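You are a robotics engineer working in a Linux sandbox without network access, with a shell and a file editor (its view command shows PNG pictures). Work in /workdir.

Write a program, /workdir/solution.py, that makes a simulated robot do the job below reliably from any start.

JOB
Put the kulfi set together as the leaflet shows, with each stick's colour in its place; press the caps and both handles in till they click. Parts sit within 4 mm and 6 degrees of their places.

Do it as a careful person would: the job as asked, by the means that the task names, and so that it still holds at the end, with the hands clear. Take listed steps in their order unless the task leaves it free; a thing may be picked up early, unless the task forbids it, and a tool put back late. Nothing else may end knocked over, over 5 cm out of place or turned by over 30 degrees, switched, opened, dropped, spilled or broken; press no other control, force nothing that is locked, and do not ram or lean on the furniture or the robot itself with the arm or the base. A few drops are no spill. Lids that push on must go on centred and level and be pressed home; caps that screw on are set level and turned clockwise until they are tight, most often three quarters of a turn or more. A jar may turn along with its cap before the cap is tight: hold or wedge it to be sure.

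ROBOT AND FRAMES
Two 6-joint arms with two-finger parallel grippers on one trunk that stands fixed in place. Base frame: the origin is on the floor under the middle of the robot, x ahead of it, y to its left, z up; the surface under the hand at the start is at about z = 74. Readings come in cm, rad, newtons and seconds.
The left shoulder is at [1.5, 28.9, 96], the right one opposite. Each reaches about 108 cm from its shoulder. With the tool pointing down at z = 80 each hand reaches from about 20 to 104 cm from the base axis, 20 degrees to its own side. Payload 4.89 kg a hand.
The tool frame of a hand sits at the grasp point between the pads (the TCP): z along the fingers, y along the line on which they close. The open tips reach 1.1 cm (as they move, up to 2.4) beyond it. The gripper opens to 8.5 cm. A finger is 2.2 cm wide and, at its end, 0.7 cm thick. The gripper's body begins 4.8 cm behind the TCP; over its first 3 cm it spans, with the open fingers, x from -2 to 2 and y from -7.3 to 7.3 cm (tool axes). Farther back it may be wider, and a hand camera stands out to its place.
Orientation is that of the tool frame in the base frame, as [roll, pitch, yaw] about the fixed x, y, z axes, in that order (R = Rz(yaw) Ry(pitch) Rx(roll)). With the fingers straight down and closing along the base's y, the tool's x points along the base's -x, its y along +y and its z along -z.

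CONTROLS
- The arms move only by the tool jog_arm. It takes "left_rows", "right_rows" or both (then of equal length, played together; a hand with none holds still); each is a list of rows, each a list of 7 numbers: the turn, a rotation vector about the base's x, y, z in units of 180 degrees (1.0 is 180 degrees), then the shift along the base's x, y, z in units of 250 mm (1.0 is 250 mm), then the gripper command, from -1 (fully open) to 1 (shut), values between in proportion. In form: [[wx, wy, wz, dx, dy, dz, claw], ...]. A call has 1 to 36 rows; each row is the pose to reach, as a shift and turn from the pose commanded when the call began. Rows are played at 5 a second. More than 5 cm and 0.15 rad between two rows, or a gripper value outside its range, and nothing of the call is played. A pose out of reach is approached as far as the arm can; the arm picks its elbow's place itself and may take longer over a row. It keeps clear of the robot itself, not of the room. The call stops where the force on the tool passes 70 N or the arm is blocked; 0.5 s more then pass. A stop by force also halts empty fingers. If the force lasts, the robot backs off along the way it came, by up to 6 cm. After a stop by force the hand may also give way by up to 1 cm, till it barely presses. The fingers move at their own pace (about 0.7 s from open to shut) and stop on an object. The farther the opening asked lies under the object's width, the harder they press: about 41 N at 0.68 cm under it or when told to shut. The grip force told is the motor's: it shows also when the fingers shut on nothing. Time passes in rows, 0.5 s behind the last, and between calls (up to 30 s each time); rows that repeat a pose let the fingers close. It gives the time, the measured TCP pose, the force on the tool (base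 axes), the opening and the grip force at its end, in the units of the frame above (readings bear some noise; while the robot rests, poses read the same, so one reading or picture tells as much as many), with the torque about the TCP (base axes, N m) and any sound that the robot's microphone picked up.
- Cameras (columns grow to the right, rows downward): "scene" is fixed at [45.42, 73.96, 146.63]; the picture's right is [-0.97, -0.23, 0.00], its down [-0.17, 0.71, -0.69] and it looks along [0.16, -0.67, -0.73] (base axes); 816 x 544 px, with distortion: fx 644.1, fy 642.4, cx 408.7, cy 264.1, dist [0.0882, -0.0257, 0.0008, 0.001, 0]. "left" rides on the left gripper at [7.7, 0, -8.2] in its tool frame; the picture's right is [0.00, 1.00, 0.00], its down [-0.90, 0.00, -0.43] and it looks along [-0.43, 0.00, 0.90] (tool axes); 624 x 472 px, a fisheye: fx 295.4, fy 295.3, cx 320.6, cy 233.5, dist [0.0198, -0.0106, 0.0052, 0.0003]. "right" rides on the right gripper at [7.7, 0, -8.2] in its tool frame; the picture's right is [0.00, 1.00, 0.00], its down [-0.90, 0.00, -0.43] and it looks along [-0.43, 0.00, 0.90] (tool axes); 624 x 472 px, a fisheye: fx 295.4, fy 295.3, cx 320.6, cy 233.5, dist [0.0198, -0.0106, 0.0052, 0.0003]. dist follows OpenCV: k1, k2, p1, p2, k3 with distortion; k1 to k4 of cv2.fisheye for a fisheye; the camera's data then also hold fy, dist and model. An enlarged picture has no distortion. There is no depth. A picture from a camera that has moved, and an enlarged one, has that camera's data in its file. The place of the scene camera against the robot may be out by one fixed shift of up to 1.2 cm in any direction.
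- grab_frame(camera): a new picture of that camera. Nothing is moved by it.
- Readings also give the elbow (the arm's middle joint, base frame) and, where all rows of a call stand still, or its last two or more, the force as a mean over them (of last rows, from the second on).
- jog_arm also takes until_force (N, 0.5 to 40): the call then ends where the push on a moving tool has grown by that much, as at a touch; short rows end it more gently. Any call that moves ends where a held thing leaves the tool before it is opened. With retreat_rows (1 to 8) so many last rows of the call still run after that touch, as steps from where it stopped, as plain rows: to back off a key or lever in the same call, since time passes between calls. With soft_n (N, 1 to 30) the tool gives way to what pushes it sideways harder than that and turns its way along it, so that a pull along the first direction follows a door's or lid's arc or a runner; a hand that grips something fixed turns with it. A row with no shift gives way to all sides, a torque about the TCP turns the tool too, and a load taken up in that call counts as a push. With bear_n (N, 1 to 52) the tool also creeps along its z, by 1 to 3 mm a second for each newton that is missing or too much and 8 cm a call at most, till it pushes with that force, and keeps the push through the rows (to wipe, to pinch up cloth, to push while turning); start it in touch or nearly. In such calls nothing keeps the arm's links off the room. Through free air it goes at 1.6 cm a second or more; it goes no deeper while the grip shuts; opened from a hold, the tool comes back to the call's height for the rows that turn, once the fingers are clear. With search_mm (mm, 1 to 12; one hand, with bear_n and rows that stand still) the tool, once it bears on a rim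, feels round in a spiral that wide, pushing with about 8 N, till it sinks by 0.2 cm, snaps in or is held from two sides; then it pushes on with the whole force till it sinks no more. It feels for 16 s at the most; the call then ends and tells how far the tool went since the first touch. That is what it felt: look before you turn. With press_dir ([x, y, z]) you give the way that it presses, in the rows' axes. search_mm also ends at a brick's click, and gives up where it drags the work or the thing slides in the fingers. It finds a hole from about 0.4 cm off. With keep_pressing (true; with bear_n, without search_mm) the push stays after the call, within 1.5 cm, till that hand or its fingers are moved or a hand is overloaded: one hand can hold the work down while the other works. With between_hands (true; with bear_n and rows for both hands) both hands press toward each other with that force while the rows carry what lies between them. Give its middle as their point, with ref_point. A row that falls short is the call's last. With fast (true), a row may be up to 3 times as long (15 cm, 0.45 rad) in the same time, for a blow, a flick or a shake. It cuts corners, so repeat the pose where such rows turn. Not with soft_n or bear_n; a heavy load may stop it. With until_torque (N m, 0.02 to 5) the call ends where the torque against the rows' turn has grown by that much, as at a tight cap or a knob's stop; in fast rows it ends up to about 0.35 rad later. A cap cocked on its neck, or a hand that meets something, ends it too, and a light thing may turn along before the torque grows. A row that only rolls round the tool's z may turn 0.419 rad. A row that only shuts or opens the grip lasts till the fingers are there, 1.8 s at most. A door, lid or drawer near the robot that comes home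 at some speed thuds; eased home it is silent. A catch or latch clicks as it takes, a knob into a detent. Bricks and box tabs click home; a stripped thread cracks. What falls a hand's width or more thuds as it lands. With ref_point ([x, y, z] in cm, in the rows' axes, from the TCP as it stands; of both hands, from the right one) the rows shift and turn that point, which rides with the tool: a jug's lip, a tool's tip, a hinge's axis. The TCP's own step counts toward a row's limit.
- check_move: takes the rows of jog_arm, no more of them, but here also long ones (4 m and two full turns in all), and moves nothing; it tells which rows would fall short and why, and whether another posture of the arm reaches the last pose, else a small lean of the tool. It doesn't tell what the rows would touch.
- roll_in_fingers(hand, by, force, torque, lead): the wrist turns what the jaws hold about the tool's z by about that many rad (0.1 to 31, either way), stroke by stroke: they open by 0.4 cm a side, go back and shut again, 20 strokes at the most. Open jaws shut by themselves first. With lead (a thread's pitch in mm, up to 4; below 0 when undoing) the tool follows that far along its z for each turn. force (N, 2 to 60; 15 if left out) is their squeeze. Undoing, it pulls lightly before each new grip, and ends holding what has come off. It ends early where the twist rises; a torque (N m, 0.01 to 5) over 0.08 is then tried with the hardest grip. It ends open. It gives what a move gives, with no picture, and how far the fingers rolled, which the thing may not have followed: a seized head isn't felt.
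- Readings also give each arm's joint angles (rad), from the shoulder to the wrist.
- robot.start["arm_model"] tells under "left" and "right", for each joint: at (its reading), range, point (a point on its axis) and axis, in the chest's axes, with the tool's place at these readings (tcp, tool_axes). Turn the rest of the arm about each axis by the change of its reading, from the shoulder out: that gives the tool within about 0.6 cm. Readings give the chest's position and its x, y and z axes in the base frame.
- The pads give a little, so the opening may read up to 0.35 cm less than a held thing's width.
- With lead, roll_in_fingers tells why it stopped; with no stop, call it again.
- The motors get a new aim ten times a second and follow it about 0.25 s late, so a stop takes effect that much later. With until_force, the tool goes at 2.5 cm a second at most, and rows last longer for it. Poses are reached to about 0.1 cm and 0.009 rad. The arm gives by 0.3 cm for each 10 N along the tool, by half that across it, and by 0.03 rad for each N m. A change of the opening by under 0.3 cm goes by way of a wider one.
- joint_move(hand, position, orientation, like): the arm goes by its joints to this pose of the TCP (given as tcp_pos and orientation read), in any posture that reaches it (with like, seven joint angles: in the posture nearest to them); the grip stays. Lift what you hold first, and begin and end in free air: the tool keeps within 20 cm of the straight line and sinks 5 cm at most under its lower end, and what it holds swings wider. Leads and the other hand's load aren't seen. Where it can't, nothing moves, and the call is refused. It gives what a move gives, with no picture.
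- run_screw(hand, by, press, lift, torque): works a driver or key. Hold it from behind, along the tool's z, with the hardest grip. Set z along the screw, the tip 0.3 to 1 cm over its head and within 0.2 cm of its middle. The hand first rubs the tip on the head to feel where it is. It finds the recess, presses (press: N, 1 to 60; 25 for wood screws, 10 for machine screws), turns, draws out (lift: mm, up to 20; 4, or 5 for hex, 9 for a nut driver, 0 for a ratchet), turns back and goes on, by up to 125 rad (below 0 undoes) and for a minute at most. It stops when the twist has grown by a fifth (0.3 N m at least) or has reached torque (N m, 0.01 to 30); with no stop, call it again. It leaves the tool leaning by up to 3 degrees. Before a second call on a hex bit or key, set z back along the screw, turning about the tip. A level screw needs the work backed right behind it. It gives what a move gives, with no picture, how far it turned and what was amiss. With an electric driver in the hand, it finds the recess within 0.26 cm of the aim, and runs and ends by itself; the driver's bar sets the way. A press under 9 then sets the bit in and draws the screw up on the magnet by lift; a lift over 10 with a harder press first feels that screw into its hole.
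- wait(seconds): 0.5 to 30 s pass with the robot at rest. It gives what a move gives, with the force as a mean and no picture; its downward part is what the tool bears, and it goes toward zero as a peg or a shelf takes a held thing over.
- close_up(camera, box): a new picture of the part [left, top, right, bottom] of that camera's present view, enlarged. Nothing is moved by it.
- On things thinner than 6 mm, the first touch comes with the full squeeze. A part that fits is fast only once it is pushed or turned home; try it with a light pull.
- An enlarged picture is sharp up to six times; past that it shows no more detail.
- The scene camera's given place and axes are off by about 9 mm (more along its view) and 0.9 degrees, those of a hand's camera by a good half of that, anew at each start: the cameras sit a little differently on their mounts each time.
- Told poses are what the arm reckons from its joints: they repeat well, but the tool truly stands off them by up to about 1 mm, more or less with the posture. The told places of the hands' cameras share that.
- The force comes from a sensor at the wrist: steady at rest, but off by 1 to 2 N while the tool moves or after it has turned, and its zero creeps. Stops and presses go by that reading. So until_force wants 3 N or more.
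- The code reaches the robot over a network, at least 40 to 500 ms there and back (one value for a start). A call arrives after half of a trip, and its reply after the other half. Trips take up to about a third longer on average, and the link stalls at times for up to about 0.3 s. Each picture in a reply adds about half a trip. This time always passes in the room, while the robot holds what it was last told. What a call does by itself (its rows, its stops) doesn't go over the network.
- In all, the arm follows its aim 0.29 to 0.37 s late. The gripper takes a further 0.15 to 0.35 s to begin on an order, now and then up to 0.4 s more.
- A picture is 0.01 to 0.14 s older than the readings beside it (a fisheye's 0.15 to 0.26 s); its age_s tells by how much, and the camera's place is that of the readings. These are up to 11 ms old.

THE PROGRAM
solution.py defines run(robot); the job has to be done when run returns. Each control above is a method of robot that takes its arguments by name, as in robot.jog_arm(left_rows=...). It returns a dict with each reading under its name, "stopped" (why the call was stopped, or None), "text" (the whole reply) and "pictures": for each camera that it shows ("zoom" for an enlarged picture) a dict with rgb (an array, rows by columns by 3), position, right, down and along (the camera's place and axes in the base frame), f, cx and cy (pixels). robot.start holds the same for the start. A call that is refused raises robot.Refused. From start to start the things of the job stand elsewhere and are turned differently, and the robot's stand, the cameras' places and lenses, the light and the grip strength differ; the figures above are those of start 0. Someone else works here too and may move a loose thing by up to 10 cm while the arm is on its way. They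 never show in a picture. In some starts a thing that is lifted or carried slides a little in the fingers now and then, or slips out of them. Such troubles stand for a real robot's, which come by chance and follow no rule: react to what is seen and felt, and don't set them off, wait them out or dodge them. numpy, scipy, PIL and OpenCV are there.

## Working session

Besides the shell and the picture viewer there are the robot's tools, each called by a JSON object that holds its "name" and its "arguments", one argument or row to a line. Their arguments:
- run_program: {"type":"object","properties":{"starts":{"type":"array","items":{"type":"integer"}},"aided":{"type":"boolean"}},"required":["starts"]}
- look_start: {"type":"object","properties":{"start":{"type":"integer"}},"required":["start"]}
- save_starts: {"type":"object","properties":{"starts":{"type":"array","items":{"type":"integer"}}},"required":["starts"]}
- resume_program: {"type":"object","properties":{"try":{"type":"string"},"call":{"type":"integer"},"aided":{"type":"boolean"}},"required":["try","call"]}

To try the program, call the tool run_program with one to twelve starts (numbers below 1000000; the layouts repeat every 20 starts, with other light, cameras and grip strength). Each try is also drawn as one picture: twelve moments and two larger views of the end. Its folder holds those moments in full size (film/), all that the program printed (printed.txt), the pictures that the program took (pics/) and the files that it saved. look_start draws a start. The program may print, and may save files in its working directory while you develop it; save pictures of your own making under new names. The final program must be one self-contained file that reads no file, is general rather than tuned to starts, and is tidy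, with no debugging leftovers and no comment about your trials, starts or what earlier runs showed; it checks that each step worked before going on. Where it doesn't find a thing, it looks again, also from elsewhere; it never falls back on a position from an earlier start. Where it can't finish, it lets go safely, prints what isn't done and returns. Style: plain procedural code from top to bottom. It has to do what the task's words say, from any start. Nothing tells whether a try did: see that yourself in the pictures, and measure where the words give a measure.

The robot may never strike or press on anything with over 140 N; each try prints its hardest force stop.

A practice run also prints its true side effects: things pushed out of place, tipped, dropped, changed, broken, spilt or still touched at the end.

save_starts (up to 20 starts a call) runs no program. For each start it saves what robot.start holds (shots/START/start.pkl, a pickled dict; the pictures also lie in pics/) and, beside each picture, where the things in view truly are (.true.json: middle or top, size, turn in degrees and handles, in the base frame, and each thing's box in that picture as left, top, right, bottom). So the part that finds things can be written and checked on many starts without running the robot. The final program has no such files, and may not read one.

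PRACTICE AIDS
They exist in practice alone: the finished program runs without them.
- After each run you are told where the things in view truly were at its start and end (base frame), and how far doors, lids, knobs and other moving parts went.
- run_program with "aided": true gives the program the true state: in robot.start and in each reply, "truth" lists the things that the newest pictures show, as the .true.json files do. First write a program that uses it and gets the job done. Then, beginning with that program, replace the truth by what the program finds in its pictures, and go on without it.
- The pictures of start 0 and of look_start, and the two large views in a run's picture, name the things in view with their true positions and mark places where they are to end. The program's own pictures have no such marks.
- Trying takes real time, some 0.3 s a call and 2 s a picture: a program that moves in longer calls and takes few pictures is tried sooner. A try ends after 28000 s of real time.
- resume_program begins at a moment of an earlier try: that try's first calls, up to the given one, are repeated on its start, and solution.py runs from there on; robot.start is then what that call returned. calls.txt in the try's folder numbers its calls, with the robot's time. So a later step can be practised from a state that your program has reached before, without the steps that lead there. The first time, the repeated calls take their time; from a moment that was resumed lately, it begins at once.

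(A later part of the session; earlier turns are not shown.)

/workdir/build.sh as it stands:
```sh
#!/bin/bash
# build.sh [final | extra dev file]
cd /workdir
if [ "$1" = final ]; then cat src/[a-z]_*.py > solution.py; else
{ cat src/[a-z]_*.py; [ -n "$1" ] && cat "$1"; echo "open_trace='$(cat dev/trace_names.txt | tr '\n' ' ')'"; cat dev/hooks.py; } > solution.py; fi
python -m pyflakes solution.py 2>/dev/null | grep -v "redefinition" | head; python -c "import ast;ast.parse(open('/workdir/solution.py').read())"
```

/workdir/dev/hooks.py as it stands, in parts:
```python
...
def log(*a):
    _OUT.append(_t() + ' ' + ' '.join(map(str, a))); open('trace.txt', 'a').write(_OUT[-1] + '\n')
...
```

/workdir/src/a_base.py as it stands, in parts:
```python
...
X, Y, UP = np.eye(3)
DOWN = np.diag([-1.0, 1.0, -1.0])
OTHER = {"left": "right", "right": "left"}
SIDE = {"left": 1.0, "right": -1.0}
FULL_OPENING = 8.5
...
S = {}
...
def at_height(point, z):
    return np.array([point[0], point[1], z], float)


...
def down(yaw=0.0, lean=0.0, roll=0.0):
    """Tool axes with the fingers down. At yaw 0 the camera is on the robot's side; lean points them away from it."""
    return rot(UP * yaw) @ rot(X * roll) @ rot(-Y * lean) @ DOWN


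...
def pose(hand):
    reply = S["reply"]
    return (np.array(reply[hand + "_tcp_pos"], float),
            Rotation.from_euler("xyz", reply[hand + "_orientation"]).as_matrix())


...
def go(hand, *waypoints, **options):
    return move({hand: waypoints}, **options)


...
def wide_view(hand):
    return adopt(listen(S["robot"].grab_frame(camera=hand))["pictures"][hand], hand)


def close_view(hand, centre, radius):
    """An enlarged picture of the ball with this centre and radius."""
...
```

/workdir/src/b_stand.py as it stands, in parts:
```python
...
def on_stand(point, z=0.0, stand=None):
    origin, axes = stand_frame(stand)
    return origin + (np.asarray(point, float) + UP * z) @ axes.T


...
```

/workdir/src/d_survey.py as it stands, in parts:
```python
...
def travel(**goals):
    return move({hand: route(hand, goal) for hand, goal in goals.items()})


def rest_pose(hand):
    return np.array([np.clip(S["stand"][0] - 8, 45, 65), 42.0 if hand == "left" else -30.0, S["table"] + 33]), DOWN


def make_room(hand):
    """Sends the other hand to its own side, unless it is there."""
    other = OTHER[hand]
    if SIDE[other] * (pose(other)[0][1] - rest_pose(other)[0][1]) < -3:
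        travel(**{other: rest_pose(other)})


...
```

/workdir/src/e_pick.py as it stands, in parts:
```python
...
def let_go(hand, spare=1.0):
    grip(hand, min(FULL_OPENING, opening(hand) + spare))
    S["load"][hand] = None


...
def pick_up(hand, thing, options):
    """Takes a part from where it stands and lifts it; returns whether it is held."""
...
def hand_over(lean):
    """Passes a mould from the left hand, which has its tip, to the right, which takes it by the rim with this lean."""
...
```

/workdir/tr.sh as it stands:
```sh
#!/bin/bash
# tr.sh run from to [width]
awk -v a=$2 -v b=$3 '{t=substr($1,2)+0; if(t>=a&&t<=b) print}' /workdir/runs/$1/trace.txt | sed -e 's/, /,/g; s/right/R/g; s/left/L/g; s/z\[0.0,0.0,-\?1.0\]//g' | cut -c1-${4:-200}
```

{"name": "run_program", "arguments": {
  "starts": [6,11,14,15,30,37,38,39]
}}

```text
start 6: the program ran to its end; ended at 815 s after 457 calls; force stops 0; side effects: none; picture: runs/016_start6/film.png
truly, at the start (base frame, cm): kulfi stand middle [71.6, 7.6, 76.8], turned 175.0 degrees; kulfi mould middle [56.0, 44.2, 79.0], turned -95.0 degrees; kulfi stick middle [59.6, -21.1, 79.7], turned -90.0 degrees; kulfi mould middle [55.2, 35.2, 79.0], turned -95.0 degrees; kulfi stick middle [53.1, -15.4, 79.7], turned -90.0 degrees; kulfi mould middle [54.4, 26.3, 79.0], turned -95.0 degrees; kulfi stick middle [53.2, -26.5, 79.7], turned -90.0 degrees; kulfi mould middle [66.0, 43.3, 79.0], turned -95.0 degrees; kulfi stick middle [59.6, -15.4, 79.7], turned -90.0 degrees; kulfi mould middle [65.2, 34.3, 79.0], turned -95.0 degrees; kulfi stick middle [53.2, -21.0, 79.7], turned -90.0 degrees; kulfi mould middle [64.4, 25.3, 79.0], turned -95.0 degrees; kulfi stick middle [59.6, -26.6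, 79.7], turned -90.0 degrees; mould cap middle [86.9, -40.8, 75.0], turned -35.0 degrees; mould cap middle [67.7, -24.0, 75.4], turned -170.0 degrees; mould cap middle [70.0, -32.7, 75.4], turned 143.0 degrees
truly, at the end (base frame, cm): kulfi stand middle [71.6, 7.6, 76.8], turned 175.0 degrees; kulfi mould middle [65.0, 4.4, 79.4], turned -133.0 degrees; kulfi stick middle [72.0, 11.4, 83.5], turned -72.0 degrees; kulfi mould middle [65.6, 11.9, 79.4], turned -148.0 degrees; kulfi stick middle [65.6, 12.0, 83.5], turned -77.0 degrees; kulfi mould middle [71.3, 3.7, 79.4], turned -158.0 degrees; kulfi stick middle [65.0, 4.4, 83.5], turned -24.0 degrees; kulfi mould middle [78.4, 10.7, 79.4], turned -135.0 degrees; kulfi stick middle [78.4, 10.7, 83.5], turned -80.0 degrees; kulfi mould middle [77.6, 3.2, 79.4], turned -149.0 degrees; kulfi stick middle [77.6, 3.2, 83.5], turned -82.0 degrees; kulfi mould middle [72.0, 11.4, 79.4], turned -155.0 degrees; kulfi stick middle [71.3, 3.7, 83.5], turned -93.0 degrees; mould cap middle [78.4, 10.7, 84.2], turned 0.0 degrees; mould cap middle [71.3, 3.7, 84.2], turned -92.0 degrees; mould cap middle [65.6, 11.9, 84.2], turned -147.0 degrees
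The kulfi set is put together.
END sim 814 real 1508 cpu 60 pics 113 [3, 3, 3, 3, 3, 3] [0, 1]

start 11: the program ran to its end; ended at 816 s after 460 calls; force stops 0; side effects: none; picture: runs/016_start11/film.png
truly, at the start (base frame, cm): kulfi stand middle [57.5, -1.8, 76.8], turned 81.0 degrees; kulfi mould middle [52.1, 39.7, 79.0], turned -93.0 degrees; kulfi stick middle [54.6, -26.1, 79.7], turned -90.0 degrees; kulfi mould middle [51.6, 30.7, 79.0], turned -93.0 degrees; kulfi stick middle [48.1, -20.4, 79.7], turned -90.0 degrees; kulfi mould middle [51.0, 21.7, 79.0], turned -93.0 degrees; kulfi stick middle [48.2, -31.5, 79.7], turned -90.0 degrees; kulfi mould middle [62.1, 39.1, 79.0], turned -93.0 degrees; kulfi stick middle [54.7, -20.4, 79.7], turned -90.0 degrees; kulfi mould middle [61.5, 30.1, 79.0], turned -93.0 degrees; kulfi stick middle [48.2, -26.0, 79.7], turned -90.0 degrees; kulfi mould middle [61.0, 21.1, 79.0], turned -93.0 degrees; kulfi stick middle [54.6, -31.6, 79.7], turned -90.0 degrees; mould cap middle [43.4, -7.4, 75.0], turned -105.0 degrees; mould cap middle [60.7, -56.2, 75.0], turned 36.0 degrees; mould cap middle [60.6, -32.7, 75.4], turned -144.0 degrees
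truly, at the end (base frame, cm): kulfi stand middle [57.5, -1.7, 76.8], turned 81.0 degrees; kulfi mould middle [62.3, 4.1, 79.4], turned -140.0 degrees; kulfi stick middle [61.2, -2.3, 83.5], turned -72.0 degrees; kulfi mould middle [52.7, -7.4, 79.4], turned -155.0 degrees; kulfi stick middle [62.2, 4.1, 83.5], turned -78.0 degrees; kulfi mould middle [61.3, -2.4, 79.4], turned -161.0 degrees; kulfi stick middle [60.1, -8.6, 83.5], turned -27.0 degrees; kulfi mould middle [53.8, -1.0, 79.4], turned -139.0 degrees; kulfi stick middle [54.9, 5.2, 83.5], turned -70.0 degrees; kulfi mould middle [60.1, -8.6, 79.4], turned -158.0 degrees; kulfi stick middle [52.7, -7.4, 83.5], turned -69.0 degrees; kulfi mould middle [54.8, 5.2, 79.4], turned -152.0 degrees; kulfi stick middle [53.8, -1.0, 83.5], turned -84.0 degrees; mould cap middle [54.8, 5.2, 84.2], turned -104.0 degrees; mould cap middle [52.7, -7.4, 84.2], turned 156.0 degrees; mould cap middle [53.8, -1.0, 84.2], turned 105.0 degrees
The kulfi set is put together.
END sim 816 real 1495 cpu 61 pics 114 [3, 3, 3, 3, 3, 3] [0, 1]

start 14: the program ran to its end; ended at 859 s after 461 calls; force stops 0; side effects: none; picture: runs/016_start14/film.png
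truly, at the start (base frame, cm): kulfi stand middle [76.3, 3.0, 76.8], turned -96.0 degrees; kulfi mould middle [57.9, 45.0, 79.0], turned -86.0 degrees; kulfi stick middle [64.6, -21.1, 79.7], turned -90.0 degrees; kulfi mould middle [58.5, 36.0, 79.0], turned -86.0 degrees; kulfi stick middle [58.1, -15.4, 79.7], turned -90.0 degrees; kulfi mould middle [59.2, 27.0, 79.0], turned -86.0 degrees; kulfi stick middle [58.2, -26.5, 79.7], turned -90.0 degrees; kulfi mould middle [67.9, 45.7, 79.0], turned -86.0 degrees; kulfi stick middle [64.6, -15.4, 79.7], turned -90.0 degrees; kulfi mould middle [68.5, 36.7, 79.0], turned -86.0 degrees; kulfi stick middle [58.2, -21.0, 79.7], turned -90.0 degrees; kulfi mould middle [69.1, 27.7, 79.0], turned -86.0 degrees; kulfi stick middle [64.6, -26.6, 79.7], turned -90.0 degrees; mould cap middle [58.4, 11.2, 75.0], turned 58.0 degrees; mould cap middle [73.7, -16.5, 75.4], turned 8.0 degrees; mould cap middle [98.4, -31.0, 75.0], turned -30.0 degrees
truly, at the end (base frame, cm): kulfi stand middle [76.3, 3.0, 76.8], turned -96.0 degrees; kulfi mould middle [73.2, 9.8, 79.4], turned -143.0 degrees; kulfi stick middle [80.8, 9.0, 83.5], turned -76.0 degrees; kulfi mould middle [72.6, 3.5, 79.4], turned -150.0 degrees; kulfi stick middle [80.1, 2.8, 83.5], turned -87.0 degrees; kulfi mould middle [80.8, 9.0, 79.4], turned -164.0 degrees; kulfi stick middle [79.5, -3.7, 83.5], turned -30.0 degrees; kulfi mould middle [80.1, 2.7, 79.4], turned -142.0 degrees; kulfi stick middle [73.1, 9.8, 83.5], turned -77.0 degrees; kulfi mould middle [79.5, -3.7, 79.4], turned -147.0 degrees; kulfi stick middle [72.6, 3.4, 83.5], turned -77.0 degrees; kulfi mould middle [71.9, -2.9, 79.4], turned -158.0 degrees; kulfi stick middle [71.9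, -2.9, 83.5], turned -96.0 degrees; mould cap middle [73.2, 9.8, 84.2], turned 51.0 degrees; mould cap middle [79.5, -3.7, 84.2], turned -60.0 degrees; mould cap middle [72.6, 3.5, 84.2], turned -3.0 degrees
The kulfi set is put together.
END sim 859 real 1562 cpu 55 pics 115 [3, 3, 3, 3, 3, 3] [0, 1]

start 15: the program ran to its end; ended at 874 s after 493 calls; force stops 0; side effects: none; picture: runs/016_start15/film.png
truly, at the start (base frame, cm): kulfi stand middle [64.4, 3.2, 76.8], turned -88.0 degrees; kulfi mould middle [56.4, 46.5, 79.0], turned -94.0 degrees; kulfi stick middle [59.6, -21.1, 79.7], turned -90.0 degrees; kulfi mould middle [55.7, 37.5, 79.0], turned -94.0 degrees; kulfi stick middle [53.1, -15.4, 79.7], turned -90.0 degrees; kulfi mould middle [55.1, 28.5, 79.0], turned -94.0 degrees; kulfi stick middle [53.2, -26.5, 79.7], turned -90.0 degrees; kulfi mould middle [66.3, 45.8, 79.0], turned -94.0 degrees; kulfi stick middle [59.6, -15.4, 79.7], turned -90.0 degrees; kulfi mould middle [65.7, 36.8, 79.0], turned -94.0 degrees; kulfi stick middle [53.2, -21.0, 79.7], turned -90.0 degrees; kulfi mould middle [65.1, 27.8, 79.0], turned -94.0 degrees; kulfi stick middle [59.6, -26.6, 79.7], turned -90.0 degrees; mould cap middle [50.4, 0.3, 75.0], turned -173.0 degrees; mould cap middle [85.6, -35.2, 75.0], turned -96.0 degrees; mould cap middle [67.4, -38.8, 75.4], turned 20.0 degrees
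truly, at the end (base frame, cm): kulfi stand middle [64.4, 3.2, 76.8], turned -88.0 degrees; kulfi mould middle [60.9, -3.3, 79.4], turned -116.0 degrees; kulfi stick middle [68.0, 9.8, 83.5], turned -72.0 degrees; kulfi mould middle [68.5, -2.9, 79.4], turned -140.0 degrees; kulfi stick middle [68.2, 3.4, 83.5], turned -84.0 degrees; kulfi mould middle [60.4, 9.5, 79.4], turned -149.0 degrees; kulfi stick middle [68.5, -2.9, 83.5], turned -99.0 degrees; kulfi mould middle [68.3, 3.3, 79.4], turned -128.0 degrees; kulfi stick middle [60.3, 9.5, 83.5], turned -88.0 degrees; kulfi mould middle [68.0, 9.8, 79.4], turned -142.0 degrees; kulfi stick middle [60.6, 3.1, 83.5], turned -75.0 degrees; kulfi mould middle [60.7, 3.1, 79.4], turned -147.0 degrees; kulfi stick middle [60.9, -3.3, 83.5], turned -78.0 degrees; mould cap middle [68.3, 3.3, 84.2], turned -174.0 degrees; mould cap middle [68.0, 9.8, 84.2], turned -60.0 degrees; mould cap middle [60.7, 3.1, 84.2], turned -40.0 degrees
The kulfi set is put together.
END sim 874 real 1574 cpu 65 pics 124 [3, 3, 3, 3, 3, 3] [0, 1]

start 30: the program ran to its end; ended at 801 s after 459 calls; force stops 0; side effects: none; picture: runs/016_start30/film.png
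truly, at the start (base frame, cm): kulfi stand middle [71.6, 2.8, 76.8], turned -89.0 degrees; kulfi mould middle [63.3, 43.4, 79.0], turned -94.0 degrees; kulfi stick middle [64.6, -21.1, 79.7], turned -90.0 degrees; kulfi mould middle [62.6, 34.4, 79.0], turned -94.0 degrees; kulfi stick middle [58.1, -15.4, 79.7], turned -90.0 degrees; kulfi mould middle [62.0, 25.5, 79.0], turned -94.0 degrees; kulfi stick middle [58.2, -26.5, 79.7], turned -90.0 degrees; kulfi mould middle [73.2, 42.7, 79.0], turned -94.0 degrees; kulfi stick middle [64.6, -15.4, 79.7], turned -90.0 degrees; kulfi mould middle [72.6, 33.7, 79.0], turned -94.0 degrees; kulfi stick middle [58.2, -21.0, 79.7], turned -90.0 degrees; kulfi mould middle [72.0, 24.8, 79.0], turned -94.0 degrees; kulfi stick middle [64.6, -26.6, 79.7], turned -90.0 degrees; mould cap middle [80.1, -25.3, 75.4], turned -159.0 degrees; mould cap middle [70.7, -31.7, 75.4], turned 19.0 degrees; mould cap middle [55.4, -47.2, 75.0], turned 60.0 degrees
truly, at the end (base frame, cm): kulfi stand middle [71.6, 2.8, 76.8], turned -89.0 degrees; kulfi mould middle [67.8, 9.2, 79.4], turned -135.0 degrees; kulfi stick middle [75.3, 9.3, 83.5], turned -73.0 degrees; kulfi mould middle [67.9, -3.6, 79.4], turned -137.0 degrees; kulfi stick middle [75.5, 2.8, 83.5], turned -84.0 degrees; kulfi mould middle [75.5, 2.9, 79.4], turned -145.0 degrees; kulfi stick middle [75.5, -3.5, 83.5], turned -32.0 degrees; kulfi mould middle [67.9, 2.7, 79.4], turned -132.0 degrees; kulfi stick middle [67.8, 9.2, 83.5], turned -74.0 degrees; kulfi mould middle [75.6, -3.5, 79.4], turned -140.0 degrees; kulfi stick middle [67.9, 2.7, 83.5], turned -76.0 degrees; kulfi mould middle [75.3, 9.3, 79.4], turned -155.0 degrees; kulfi stick middle [67.9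, -3.6, 83.5], turned -95.0 degrees; mould cap middle [75.3, 9.3, 84.2], turned -135.0 degrees; mould cap middle [67.9, 2.7, 84.2], turned -96.0 degrees; mould cap middle [75.6, -3.5, 84.2], turned 155.0 degrees
The kulfi set is put together.
END sim 801 real 1469 cpu 60 pics 113 [3, 3, 3, 3, 3, 3] [0, 1]

start 37: the program ran to its end; ended at 816 s after 458 calls; force stops 0; side effects: none; picture: runs/016_start37/film.png
truly, at the start (base frame, cm): kulfi stand middle [77.2, -1.1, 76.8], turned -93.0 degrees; kulfi mould middle [64.4, 37.8, 79.0], turned -90.0 degrees; kulfi stick middle [68.4, -30.5, 79.7], turned -88.0 degrees; kulfi mould middle [64.4, 28.8, 79.0], turned -90.0 degrees; kulfi stick middle [61.7, -25.0, 79.7], turned -88.0 degrees; kulfi mould middle [64.4, 19.8, 79.0], turned -90.0 degrees; kulfi stick middle [62.2, -36.2, 79.7], turned -88.0 degrees; kulfi mould middle [74.4, 37.8, 79.0], turned -90.0 degrees; kulfi stick middle [68.2, -24.8, 79.7], turned -88.0 degrees; kulfi mould middle [74.4, 28.8, 79.0], turned -90.0 degrees; kulfi stick middle [62.0, -30.6, 79.7], turned -88.0 degrees; kulfi mould middle [74.4, 19.8, 79.0], turned -90.0 degrees; kulfi stick middle [68.6, -36.0, 79.7], turned -88.0 degrees; mould cap middle [78.6, -23.4, 75.4], turned -77.0 degrees; mould cap middle [92.0, -31.4, 75.0], turned 179.0 degrees; mould cap middle [75.5, -37.5, 75.4], turned -119.0 degrees
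truly, at the end (base frame, cm): kulfi stand middle [77.2, -1.1, 76.8], turned -93.0 degrees; kulfi mould middle [73.4, -0.8, 79.4], turned -143.0 degrees; kulfi stick middle [73.5, -0.9, 83.5], turned -67.0 degrees; kulfi mould middle [73.1, -7.3, 79.4], turned -152.0 degrees; kulfi stick middle [81.0, -1.4, 83.5], turned -77.0 degrees; kulfi mould middle [80.7, -7.7, 79.4], turned -160.0 degrees; kulfi stick middle [80.7, -7.6, 83.5], turned -32.0 degrees; kulfi mould middle [81.5, 5.0, 79.4], turned -152.0 degrees; kulfi stick middle [73.8, 5.5, 83.5], turned -67.0 degrees; kulfi mould middle [73.8, 5.6, 79.4], turned -159.0 degrees; kulfi stick middle [81.5, 5.0, 83.5], turned -67.0 degrees; kulfi mould middle [81.0, -1.4, 79.4], turned -152.0 degrees; kulfi stick middle [73.1, -7.3, 83.5], turned -95.0 degrees; mould cap middle [73.1, -7.3, 84.2], turned 55.0 degrees; mould cap middle [81.0, -1.4, 84.2], turned -152.0 degrees; mould cap middle [73.8, 5.6, 84.2], turned 59.0 degrees
The kulfi set is put together.
END sim 816 real 1527 cpu 59 pics 113 [3, 3, 3, 3, 3, 3] [0, 1]

start 38: the program ran to its end; ended at 929 s after 496 calls; force stops 0; side effects: none; picture: runs/016_start38/film.png
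truly, at the start (base frame, cm): kulfi stand middle [60.8, 0.2, 76.8], turned 154.0 degrees; kulfi mould middle [55.5, 38.9, 79.0], turned -89.0 degrees; kulfi stick middle [59.6, -26.1, 79.7], turned -90.0 degrees; kulfi mould middle [55.6, 29.9, 79.0], turned -89.0 degrees; kulfi stick middle [53.1, -20.4, 79.7], turned -90.0 degrees; kulfi mould middle [55.7, 20.9, 79.0], turned -89.0 degrees; kulfi stick middle [53.2, -31.5, 79.7], turned -90.0 degrees; kulfi mould middle [65.5, 39.0, 79.0], turned -89.0 degrees; kulfi stick middle [59.6, -20.4, 79.7], turned -90.0 degrees; kulfi mould middle [65.6, 30.0, 79.0], turned -89.0 degrees; kulfi stick middle [53.2, -26.0, 79.7], turned -90.0 degrees; kulfi mould middle [65.7, 21.0, 79.0], turned -89.0 degrees; kulfi stick middle [59.6, -31.6, 79.7], turned -90.0 degrees; mould cap middle [74.0, -55.5, 75.0], turned -113.0 degrees; mould cap middle [77.1, -22.4, 75.4], turned -173.0 degrees; mould cap middle [86.4, -32.3, 75.0], turned -117.0 degrees
truly, at the end (base frame, cm): kulfi stand middle [60.7, 0.1, 76.8], turned 154.0 degrees; kulfi mould middle [68.2, 0.8, 79.4], turned -149.0 degrees; kulfi stick middle [62.4, 3.5, 83.5], turned -67.0 degrees; kulfi mould middle [64.8, -6.1, 79.4], turned -163.0 degrees; kulfi stick middle [56.7, 6.4, 83.5], turned -71.0 degrees; kulfi mould middle [53.4, -0.5, 79.4], turned 175.0 degrees; kulfi stick middle [53.4, -0.4, 83.5], turned -16.0 degrees; kulfi mould middle [62.4, 3.5, 79.4], turned -168.0 degrees; kulfi stick middle [68.2, 0.7, 83.5], turned -77.0 degrees; kulfi mould middle [59.0, -3.2, 79.4], turned -179.0 degrees; kulfi stick middle [64.8, -6.1, 83.5], turned -76.0 degrees; kulfi mould middle [56.7, 6.4, 79.4], turned -178.0 degrees; kulfi stick middle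 [59.0, -3.2, 83.5], turned -86.0 degrees; mould cap middle [53.4, -0.5, 84.2], turned -3.0 degrees; mould cap middle [59.0, -3.2, 84.2], turned -151.0 degrees; mould cap middle [68.2, 0.8, 84.2], turned -90.0 degrees
The kulfi set is put together.
END sim 929 real 1625 cpu 66 pics 127 [3, 3, 3, 3, 3, 3] [0, 1]

start 39: the program ran to its end; ended at 924 s after 461 calls; force stops 0; side effects: none; picture: runs/016_start39/film.png
truly, at the start (base frame, cm): kulfi stand middle [57.4, -1.0, 76.8], turned 1.0 degrees; kulfi mould middle [45.0, 37.1, 79.0], turned -88.0 degrees; kulfi stick middle [49.6, -26.1, 79.7], turned -90.0 degrees; kulfi mould middle [45.4, 28.1, 79.0], turned -88.0 degrees; kulfi stick middle [43.1, -20.4, 79.7], turned -90.0 degrees; kulfi mould middle [45.7, 19.1, 79.0], turned -88.0 degrees; kulfi stick middle [43.2, -31.5, 79.7], turned -90.0 degrees; kulfi mould middle [55.0, 37.5, 79.0], turned -88.0 degrees; kulfi stick middle [49.7, -20.4, 79.7], turned -90.0 degrees; kulfi mould middle [55.3, 28.5, 79.0], turned -88.0 degrees; kulfi stick middle [43.2, -26.0, 79.7], turned -90.0 degrees; kulfi mould middle [55.7, 19.5, 79.0], turned -88.0 degrees; kulfi stick middle [49.6, -31.6, 79.7], turned -90.0 degrees; mould cap middle [60.2, -33.4, 75.4], turned 85.0 degrees; mould cap middle [39.9, -5.9, 75.0], turned 88.0 degrees; mould cap middle [85.7, -40.3, 75.0], turned 45.0 degrees
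truly, at the end (base frame, cm): kulfi stand middle [57.4, -1.0, 76.8], turned 1.0 degrees; kulfi mould middle [63.9, -4.7, 79.4], turned -157.0 degrees; kulfi stick middle [51.0, 2.7, 83.5], turned -65.0 degrees; kulfi mould middle [57.4, 2.8, 79.4], turned -159.0 degrees; kulfi stick middle [64.0, -4.8, 83.5], turned -88.0 degrees; kulfi mould middle [63.8, 2.9, 79.4], turned -175.0 degrees; kulfi stick middle [51.2, -4.8, 83.5], turned -12.0 degrees; kulfi mould middle [51.1, -4.9, 79.4], turned -149.0 degrees; kulfi stick middle [63.8, 2.9, 83.5], turned -79.0 degrees; kulfi mould middle [51.0, 2.8, 79.4], turned -152.0 degrees; kulfi stick middle [57.6, -4.8, 83.5], turned -76.0 degrees; kulfi mould middle [57.5, -4.7, 79.4], turned -171.0 degrees; kulfi stick middle [57.4, 2.8, 83.5], turned -84.0 degrees; mould cap middle [57.5, -4.7, 84.2], turned 81.0 degrees; mould cap middle [57.4, 2.8, 84.2], turned 82.0 degrees; mould cap middle [63.9, -4.7, 84.2], turned 76.0 degrees
The kulfi set is put together.
END sim 924 real 1589 cpu 59 pics 115 [3, 3, 3, 3, 3, 3] [0, 1]
```

```bash
cd /workdir && cp -r src src_bak2 && python dev/stat.py 016 | cut -c1-170 | head -70; for d in runs/016_start*; do echo $d snaps $(grep -o snap $d/trace.txt | wc -l) pops $(grep -o pop $d/trace.txt | wc -l); done
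```

```text
== s/016_start6
== /016_start11
[16 #9] REACH right -3.7 [[46.5, -47.0, 100.4]] ['stand_views', 'calibrate', 'look_round']
== /016_start14
== /016_start15
[179 #99] recover () -> None
[182 #102] shows_seated (<pic 31> mould 3) -> False
[185 #105] shows_seated (<pic 33> mould 3) -> False
[407 #221] reach_in (right cap ([85.79, -35.31, 76.39] z[0.0, 0.0, -1.0])) -> False
[818 #460] slide right handle [-0.03 -0.11 -0.05] turn 0.13 share 0.9
== /016_start30
== /016_start37
[191 #107] slide right mould [ 0.3   0.11 -0.43] turn 0.02 share 0.92
[366 #199] REACH right -1.9 [[83.4, 6.6, 91.5]] ['line_up', 'g', 'put_in']
[370 #200] JOG right [83.12, 5.36, 91.35] F [-2.5, 0.8, 0.8] o 4.85 ['right hand out of reach, approached as far as the arm can: row 14 (row 14: joint
[793 #447] slide right handle [-0.01  0.06  0.86] turn 0.07 share 0.75
== /016_start38
[593 #308] take failed  (right cap cap ([74.1, -55.76, 73.9] z[0.0, 0.0, 1.0])) -> False None

[851 #455] slide right handle [0.01 0.01 0.45] turn 0.06 share 0.78
[913 #487] JOG right [50.87, 4.93, 87.2] F [-0.2, 0.1, -0.5] o 2.24 ['heard: pop']
[919 #490] JOG right [50.87, 4.92, 87.2] F [-0.3, 0.1, -0.3] o 2.24 ['heard: pop']
== /016_start39
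[19 #9] REACH right -1.5 [[44.5, -44.0, 102.4]] ['stand_views', 'calibrate', 'look_round']
runs/016_start11 snaps 8 pops 0
runs/016_start14 snaps 8 pops 0
runs/016_start15 snaps 8 pops 0
runs/016_start30 snaps 8 pops 0
runs/016_start37 snaps 8 pops 0
runs/016_start38 snaps 10 pops 2
runs/016_start39 snaps 8 pops 0
runs/016_start6 snaps 8 pops 0
```

```bash
cd /workdir && ./tr.sh 016_start15 160 190 230; echo; ./tr.sh 016_start15 398 425 200; echo;  ./tr.sh 016_start38 583 615 200; echo; ./tr.sh 016_start38 900 930 170; echo; grep "out of reach" runs/016_start37/trace.txt | cut -c1-400
```

```text
[164 #93] reach_in (L tip ([56.51,46.41,82.34] )) -> True 
[165 #94] take (L mould tip ([56.51,46.41,83.54] )) -> True {mould tip ([0.013,-0.0,-1.237] ) 2.97}
[168 #95] JOG L [56.5,46.41,86.84] F [-1.5,0.5,-0.9] o 1.85 ['stopped in row 5 (L hand): the held thing L the tool; the commanded pose is now the measured one']
[179 #99] recover () -> None 
[182 #101] track_stand (R <pic 30>) -> True [64.6,3.14,-1.53]
[182 #102] shows_seated (<pic 31> mould 3) -> False 
[185 #104] track_stand (R <pic 32>) -> True [64.59,3.14,-1.53]
[185 #105] shows_seated (<pic 33> mould 3) -> False 
[189 #107] look_again (L {mould ([55.1,28.33,83.54] ) 0.95} [55.1,28.33,81.34]) -> {mould ([55.25,28.47,83.54] ) 0.73} 

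[400 #218] look_again (R {cap ([85.65,-35.34,73.94] ) 0.82} [85.65,-35.34,74.54]) -> {cap ([85.79,-35.31,73.94] ) 0.76} 
[407 #221] JOG R [85.79,-35.3,76.92] F [0.2,-0.2,0.9] o 6.51 []
[407 #221] reach_in (R cap ([85.79,-35.31,76.39] )) -> False 
[412 #226] look_again (R {cap ([85.79,-35.31,73.94] ) 0.76} [85.79,-35.31,74.54]) -> {cap ([88.16,-40.64,73.94] ) 0.90} 
[415 #228] look_again (R {cap ([88.16,-40.64,73.94] ) 0.90} [88.16,-40.64,74.54]) -> {cap ([88.21,-40.66,73.94] ) 0.81} 
[421 #231] reach_in (R cap ([88.21,-40.66,76.39] )) -> True 
[423 #232] take (R cap cap ([88.21,-40.66,73.94] )) -> True {cap cap ([-0.05,0.0,2.47] z[0.002,-0.0,-1.0]) 4.83}
[425 #233] pick_up (R {cap ([85.65,-35.34,73.94] ) 0.82} {1.94 2.31 2.69 3.06 3.44 4.47 4.78 5.02 5.39 5.73}) -> True 

[584 #304] look_again (R {cap ([73.74,-55.85,73.9] ) 0.72} [73.74,-55.85,74.5]) -> {cap ([74.1,-55.76,73.9] ) 0.78} 
[591 #307] reach_in (R cap ([73.57,-55.15,76.65] z[0.287,-0.327,-0.9])) -> True 
[593 #308] take (R cap cap ([74.1,-55.76,73.9] )) -> False None
[599 #313] look_again (R {cap ([74.1,-55.76,73.9] ) 0.78} [74.1,-55.76,74.5]) -> {cap ([66.74,-51.24,73.9] ) 0.91} 
[602 #315] look_again (R {cap ([66.74,-51.24,73.9] ) 0.91} [66.74,-51.24,74.5]) -> {cap ([66.73,-51.37,73.9] ) 0.82} 
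[609 #318] reach_in (R cap ([66.69,-51.09,76.49] z[0.018,-0.148,-0.989])) -> True 
[611 #319] take (R cap cap ([66.73,-51.37,73.9] )) -> True {cap cap ([0.12,-0.0,2.6] z[-0.151,0.0,-0.988]) 4.85}
[613 #320] pick_up (R {cap ([73.74,-55.85,73.9] ) 0.72} {2.03 2.40 2.76 3.07 3.44 4.47 4.80 5.04 5.41 5.75}) -> True 

[906 #483] JOG R [50.85,4.89,87.21] F [-0.3,0.5,-0.4] o 1.37 []
[908 #484] JOG R [50.87,4.94,87.21] F [-3.0,1.7,5.9] o 1.37 ['heard: snap']
[908 #484] insert (R [50.94,4.82,74.7] 1.09 True) -> True 
[913 #487] JOG R [50.87,4.93,87.2] F [-0.2,0.1,-0.5] o 2.24 ['heard: pop']
[915 #488] JOG R [50.86,4.93,87.23] F [-0.5,0.4,0.5] o 1.37 ['heard: snap']
[919 #490] JOG R [50.87,4.92,87.2] F [-0.3,0.1,-0.3] o 2.24 ['heard: pop']
[922 #492] JOG R [50.86,4.93,87.21] F [-2.1,-1.4,8.6] o 1.37 ['heard: snap']
[926 #494] release (R 7) -> None 
[926 #494] put_in (R 1) -> None 
[926 #495] shows_seated (<pic 126> handle 1) -> True 
[926 #495] fit_next (handle 1) -> True 

[370 #200] JOG right [83.12, 5.36, 91.35] F [-2.5, 0.8, 0.8] o 4.85 ['right hand out of reach, approached as far as the arm can: row 14 (row 14: joint 3 at its end (1 is at the shoulder); short by 1.2 cm and 0.017 rad)']
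```

```bash
cd /workdir && cat dev/off.py dev/ed.py; ls runs/016_start15 runs/016_start15/film | head -40
```

```text
import sys,pickle,json,glob,time,os
import numpy as np, cv2
from PIL import Image
sys.path.insert(0,'/workdir/dev'); import mont
np.set_printoptions(precision=3,suppress=True,linewidth=160)
for f in sorted(glob.glob('/workdir/src/[a-y]_*.py')): exec(compile(open(f).read(),f,'exec'))
class FakeRobot: pass
def init(start):
    r=FakeRobot(); r.start=start
    S.clear(); S.update(robot=r,reply=start,mount={h:np.zeros(6) for h in OTHER},table=74.0,filled=[0]*6,load={h:None for h in OTHER},handles=[],trays={})
def shots(s):
    d=pickle.load(open(f'/workdir/shots/{s}/start.pkl','rb')); init(d)
    T={}
    for c in ['scene','left','right']:
        for t in json.load(open(f'/workdir/shots/{s}/pics/000_{c}.true.json'))['things']: T[(t['name'],tuple(t['centre']))]=t
    return d,list(T.values())
def draw(p,P,col=(0,255,0),img=None,r=1):
    im=(p['rgb'] if img is None else img).copy()
    if len(P):
        for u in project(p,np.array(P)[:,:3]):
            if np.all(abs(u)<5000): cv2.circle(im,(int(round(u[0])),int(round(u[1]))),r,col,-1)
    return im
def show(ims,cols,scale=1.0,labels=None,out='/workdir/v/a.jpg'): mont.mont(ims,out,cols,scale,labels)
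def load(run):
    d=f'/workdir/runs/{run}' if not run.startswith('/') else run
    D=pickle.load(open(d+'/log.pkl','rb')); files={}
    for f in sorted(glob.glob(d+'/pics/*.png')):
        files[int(np.array(Image.open(f).convert('RGB'))[::7,::7].sum())]=f
    for l in D['log']: l['file']=files.get(l['sig'])
    return D['log']
def pic(l):
    r=FakeRobot(); r.start=pickle.load(open('/workdir/shots/0/start.pkl','rb'))
    S.clear(); S.update(__import__('copy').deepcopy(l['S'])); S['robot']=r; S['reply']=r.start
    rgb=np.array(Image.open(l['file']).convert('RGB')); tone=np.sqrt(rgb.astype(np.float32)+8)*16
    S['reply']={**S['reply'],**l['reply']}
    return {'tools':{h:pose(h) for h in OTHER},'widths':{h:opening(h) for h in OTHER},**l['pic'],'rgb':rgb,'tone':cv2.GaussianBlur(tone,(0,0),0.8)}

def big(p,k=2):
    b={**p,'rgb':cv2.resize(p['rgb'],None,fx=k,fy=k,interpolation=cv2.INTER_CUBIC),'f':p['f']*k,'cx':p['cx']*k+(k-1)/2,'cy':p['cy']*k+(k-1)/2}
    if 'fy' in b: b['fy']*=k
    return b
def over(p,kind,w,k=1,gam=0.7):
    o=part_outline(kind,w,p['eye']); o=o[in_sight(p,o[:,:3],kind,w,-np.inf)]; b=big(p,k)
    return draw(b,o,img=np.clip((b['rgb']/255.)**gam*255,0,255).astype(np.uint8))
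def sub(p,old,new):
    p='/workdir/src/'+p; s=open(p).read(); assert old in s,(p,old[:70]); open(p,'w').write(s.replace(old,new))
def between(p,a,b,new):
    p='/workdir/src/'+p; s=open(p).read(); i=s.index(a); j=s.index(b,i) if b else len(s); open(p,'w').write(s[:i]+new+s[j:])
A,B,C,D,E,F='a_base.py','b_stand.py','c_find.py','d_survey.py','e_pick.py','f_place.py'
runs/016_start15:
calls.txt
film
film.png
log.pkl
pics
printed.txt
solution.py
trace.txt

runs/016_start15/film:
00_0s.png
01_41s.png
02_81s.png
03_105s.png
04_147s.png
05_208s.png
06_291s.png
07_401s.png
08_556s.png
09_650s.png
10_762s.png
11_874s.png
```

```bash
cd /workdir && ./tr.sh 016_start15 189 300 150 | grep -v "measure_hold\|track_stand\|find_seat\|line_up\|insert\|release\|put_in\|reach_in\|JOG" | head -40; sed -n 93,100p runs/016_start15/calls.txt | cut -c1-200
```

```text
[189 #107] look_again (L {mould ([55.1,28.33,83.54] ) 0.95} [55.1,28.33,81.34]) -> {mould ([55.25,28.47,83.54] ) 0.73} 
[196 #111] take (L mould tip ([55.25,28.47,83.54] )) -> True {mould tip ([-0.003,0.0,-1.227] z[0.0,-0.0,1.0]) 2.90}
[198 #112] pick_up (L {mould ([55.1,28.33,83.54] ) 0.95} {0.00 0.00 0.00}) -> True 
[213 #118] take (R mould mould ([55.06,4.3,102.12] z[0.574,-0.819,-0.022])) -> True {mould mould ([-0.1,0.0,8.69] z[0.004,-0.0,-1.0]) 3.92}
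[220 #121] hand_over (0.00) -> True 
[237 #131] shows_seated (<pic 38> mould 3) -> True 
[237 #131] fit_next (mould 3) -> True 
[240 #133] look_again (L {mould ([55.65,37.38,83.54] ) 0.92} [55.65,37.38,81.34]) -> {mould ([55.88,37.44,83.54] ) 0.78} 
[247 #137] take (L mould tip ([55.88,37.44,83.54] )) -> True {mould tip ([-0.002,-0.0,-1.177] z[0.003,0.0,1.0]) 2.97}
[249 #138] pick_up (L {mould ([55.65,37.38,83.54] ) 0.92} {0.00 0.00 0.00}) -> True 
[263 #144] take (R mould mould ([55.08,4.21,102.07] z[0.57,-0.821,-0.025])) -> True {mould mould ([-0.03,0.0,8.71] z[-0.001,-0.0,-1.0]) 4.03}
[271 #147] hand_over (0.00) -> True 
[286 #157] shows_seated (<pic 43> mould 2) -> True 
[286 #157] fit_next (mould 2) -> True 
[290 #159] look_again (L {mould ([65.11,27.62,83.54] ) 0.95} [65.11,27.62,81.34]) -> {mould ([65.23,27.79,83.54] ) 0.71} 
[297 #163] take (L mould tip ([65.23,27.79,83.54] )) -> True {mould tip ([0.029,-0.0,-1.108] z[-0.002,0.0,1.0]) 2.87}
[299 #164] pick_up (L {mould ([65.11,27.62,83.54] ) 0.95} {0.00 0.00 0.00}) -> True 
93 163.7 s jog_arm
94 165.2 s jog_arm
95 167.5 s jog_arm
96 173.7 s jog_arm
97 175.9 s jog_arm
98 177.0 s joint_move
99 178.9 s joint_move
100 182.0 s jog_arm
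```

```bash
cd /workdir && python - <<'E'
from PIL import Image
im=Image.open('runs/016_start38/film.png'); print(im.size)
im=im.convert('RGB'); w,h=im.size; k=1500/w
im.resize((1500,int(h*k))).save('v/a.jpg',quality=80)
E
```

```text
(1280, 1000)
```

View /workdir/v/a.jpg

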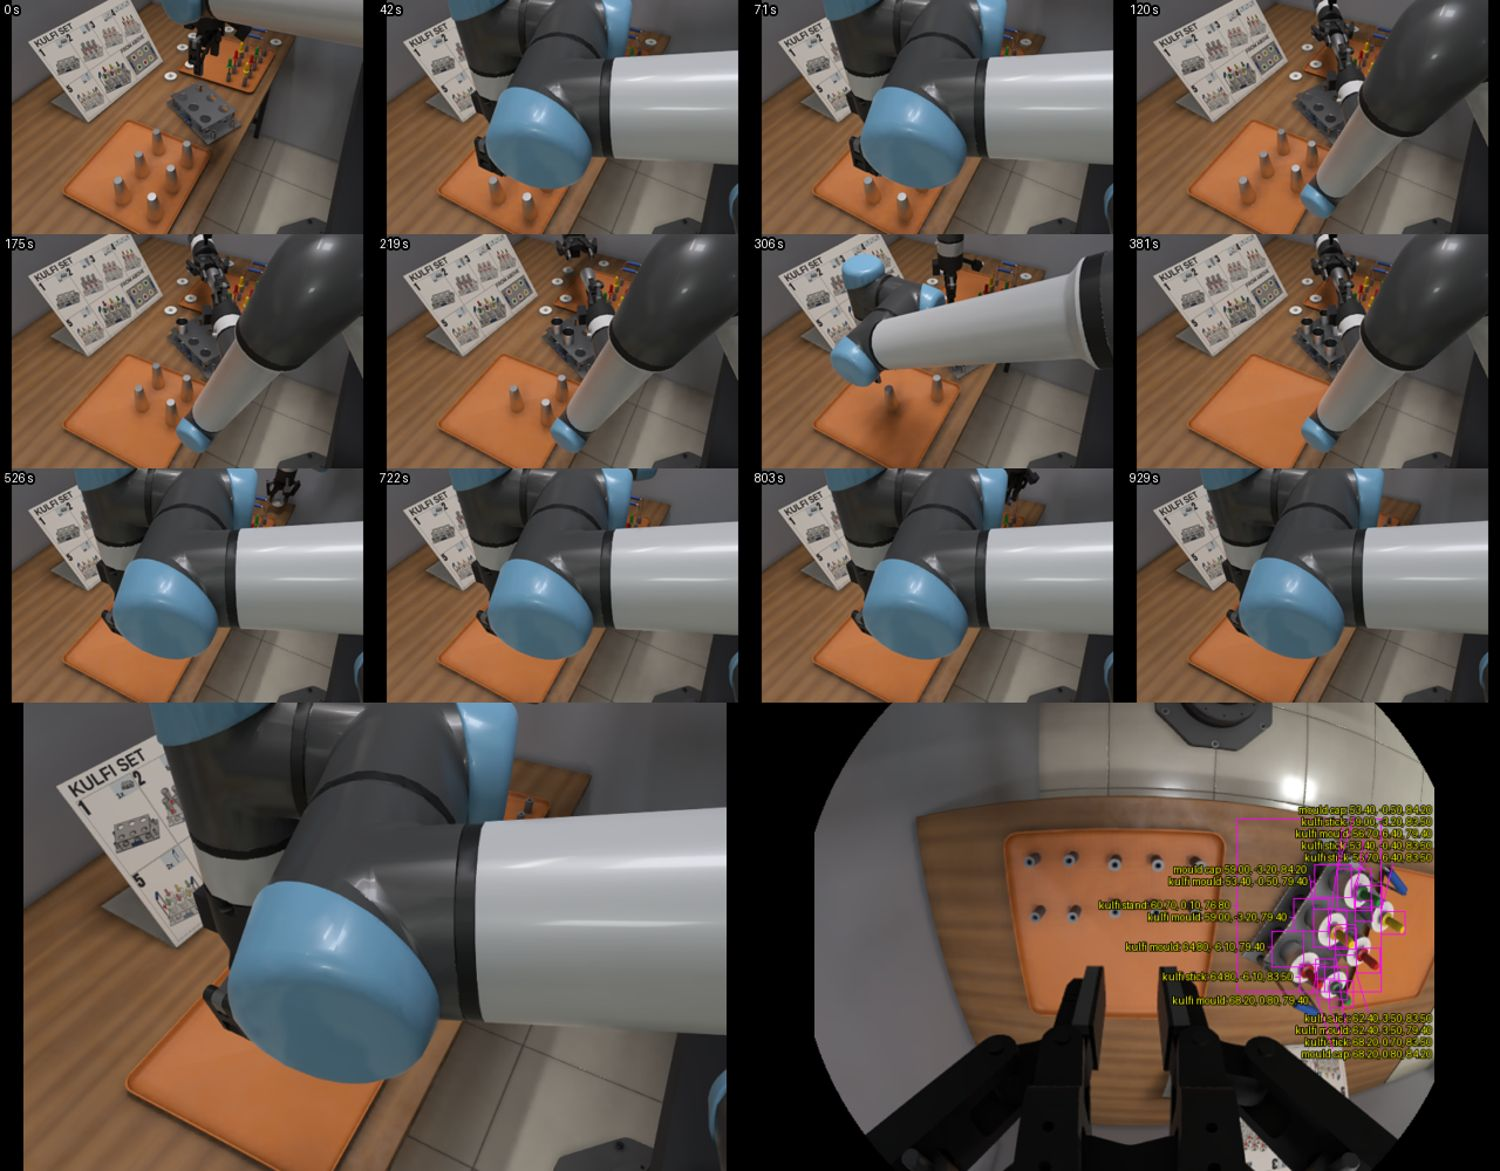

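```bash
cd /workdir && cat > dev/x2.py <<'E'

def assemble():
    def nth(kind, k):
        return sorted([t for t in S['things'] if t['kind'] == kind], key=lambda t: t['where'][0][1])[k]
    def drop(hand, up, side=0.0):
        p, a = pose(hand)
        if up: go(hand, (p + UP * up + Y * side, a))
        let_go(hand, 2.0)
        S['robot'].wait(seconds=1.5)
        log('DROPPED', hand, pose(hand)[0])
    mo = {("tip", 0.0, 0.0): 0.0}
    pick_up('left', nth('mould', -1), mo); drop('left', 0)
    pick_up('left', nth('mould', -1), mo); drop('left', 6)
    pick_up('left', nth('mould', 0), mo); hand_over(0.0); travel(right=(on_stand([0, 0, 0], 22) + X * 3 + Y * 9, DOWN)); drop('right', 0)
    for k, up in ((0, 0), (0, 4), (-1, 8)):
        pick_up('right', nth('stick', k), {("stick", 0.0, 0.0): 0.0}); drop('right', up, 1.0)
    for k, up in ((0, 0), (0, 6)):
        pick_up('right', nth('handle', k), {("handle", 0.0, 0.0): 0.0}); drop('right', up)
    for k, up in ((-1, 4), (-1, 14), (-1, 18)):
        pick_up('right', nth('cap', k), {("cap", 0.3, 0.0): 0.0})
        travel(right=(at_height(pose('right')[0], 76.4 + up + 4), down(0.0, 0.9 if up > 5 else 0.0)))
        drop('right', 0)
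    S['width'] = {h: FULL_OPENING for h in OTHER}
    for hand in OTHER:
        x, y = S['trays'][hand][:2]
        for dx, dy in ((-6, 0), (8, 0), (0, -SIDE[hand] * 18), (0, -SIDE[hand] * 30)):
            make_room(hand)
            travel(**{hand: (np.array([x + dx, y + dy, S['table'] + 30]), DOWN)})
            wide_view(hand)
            close_view(hand, np.array([x + dx, y + dy, S['table']]), 16)
        travel(**{hand: rest_pose(hand)})
    return 'test'
E
./build.sh dev/x2.py
```

```text
(no output)
```

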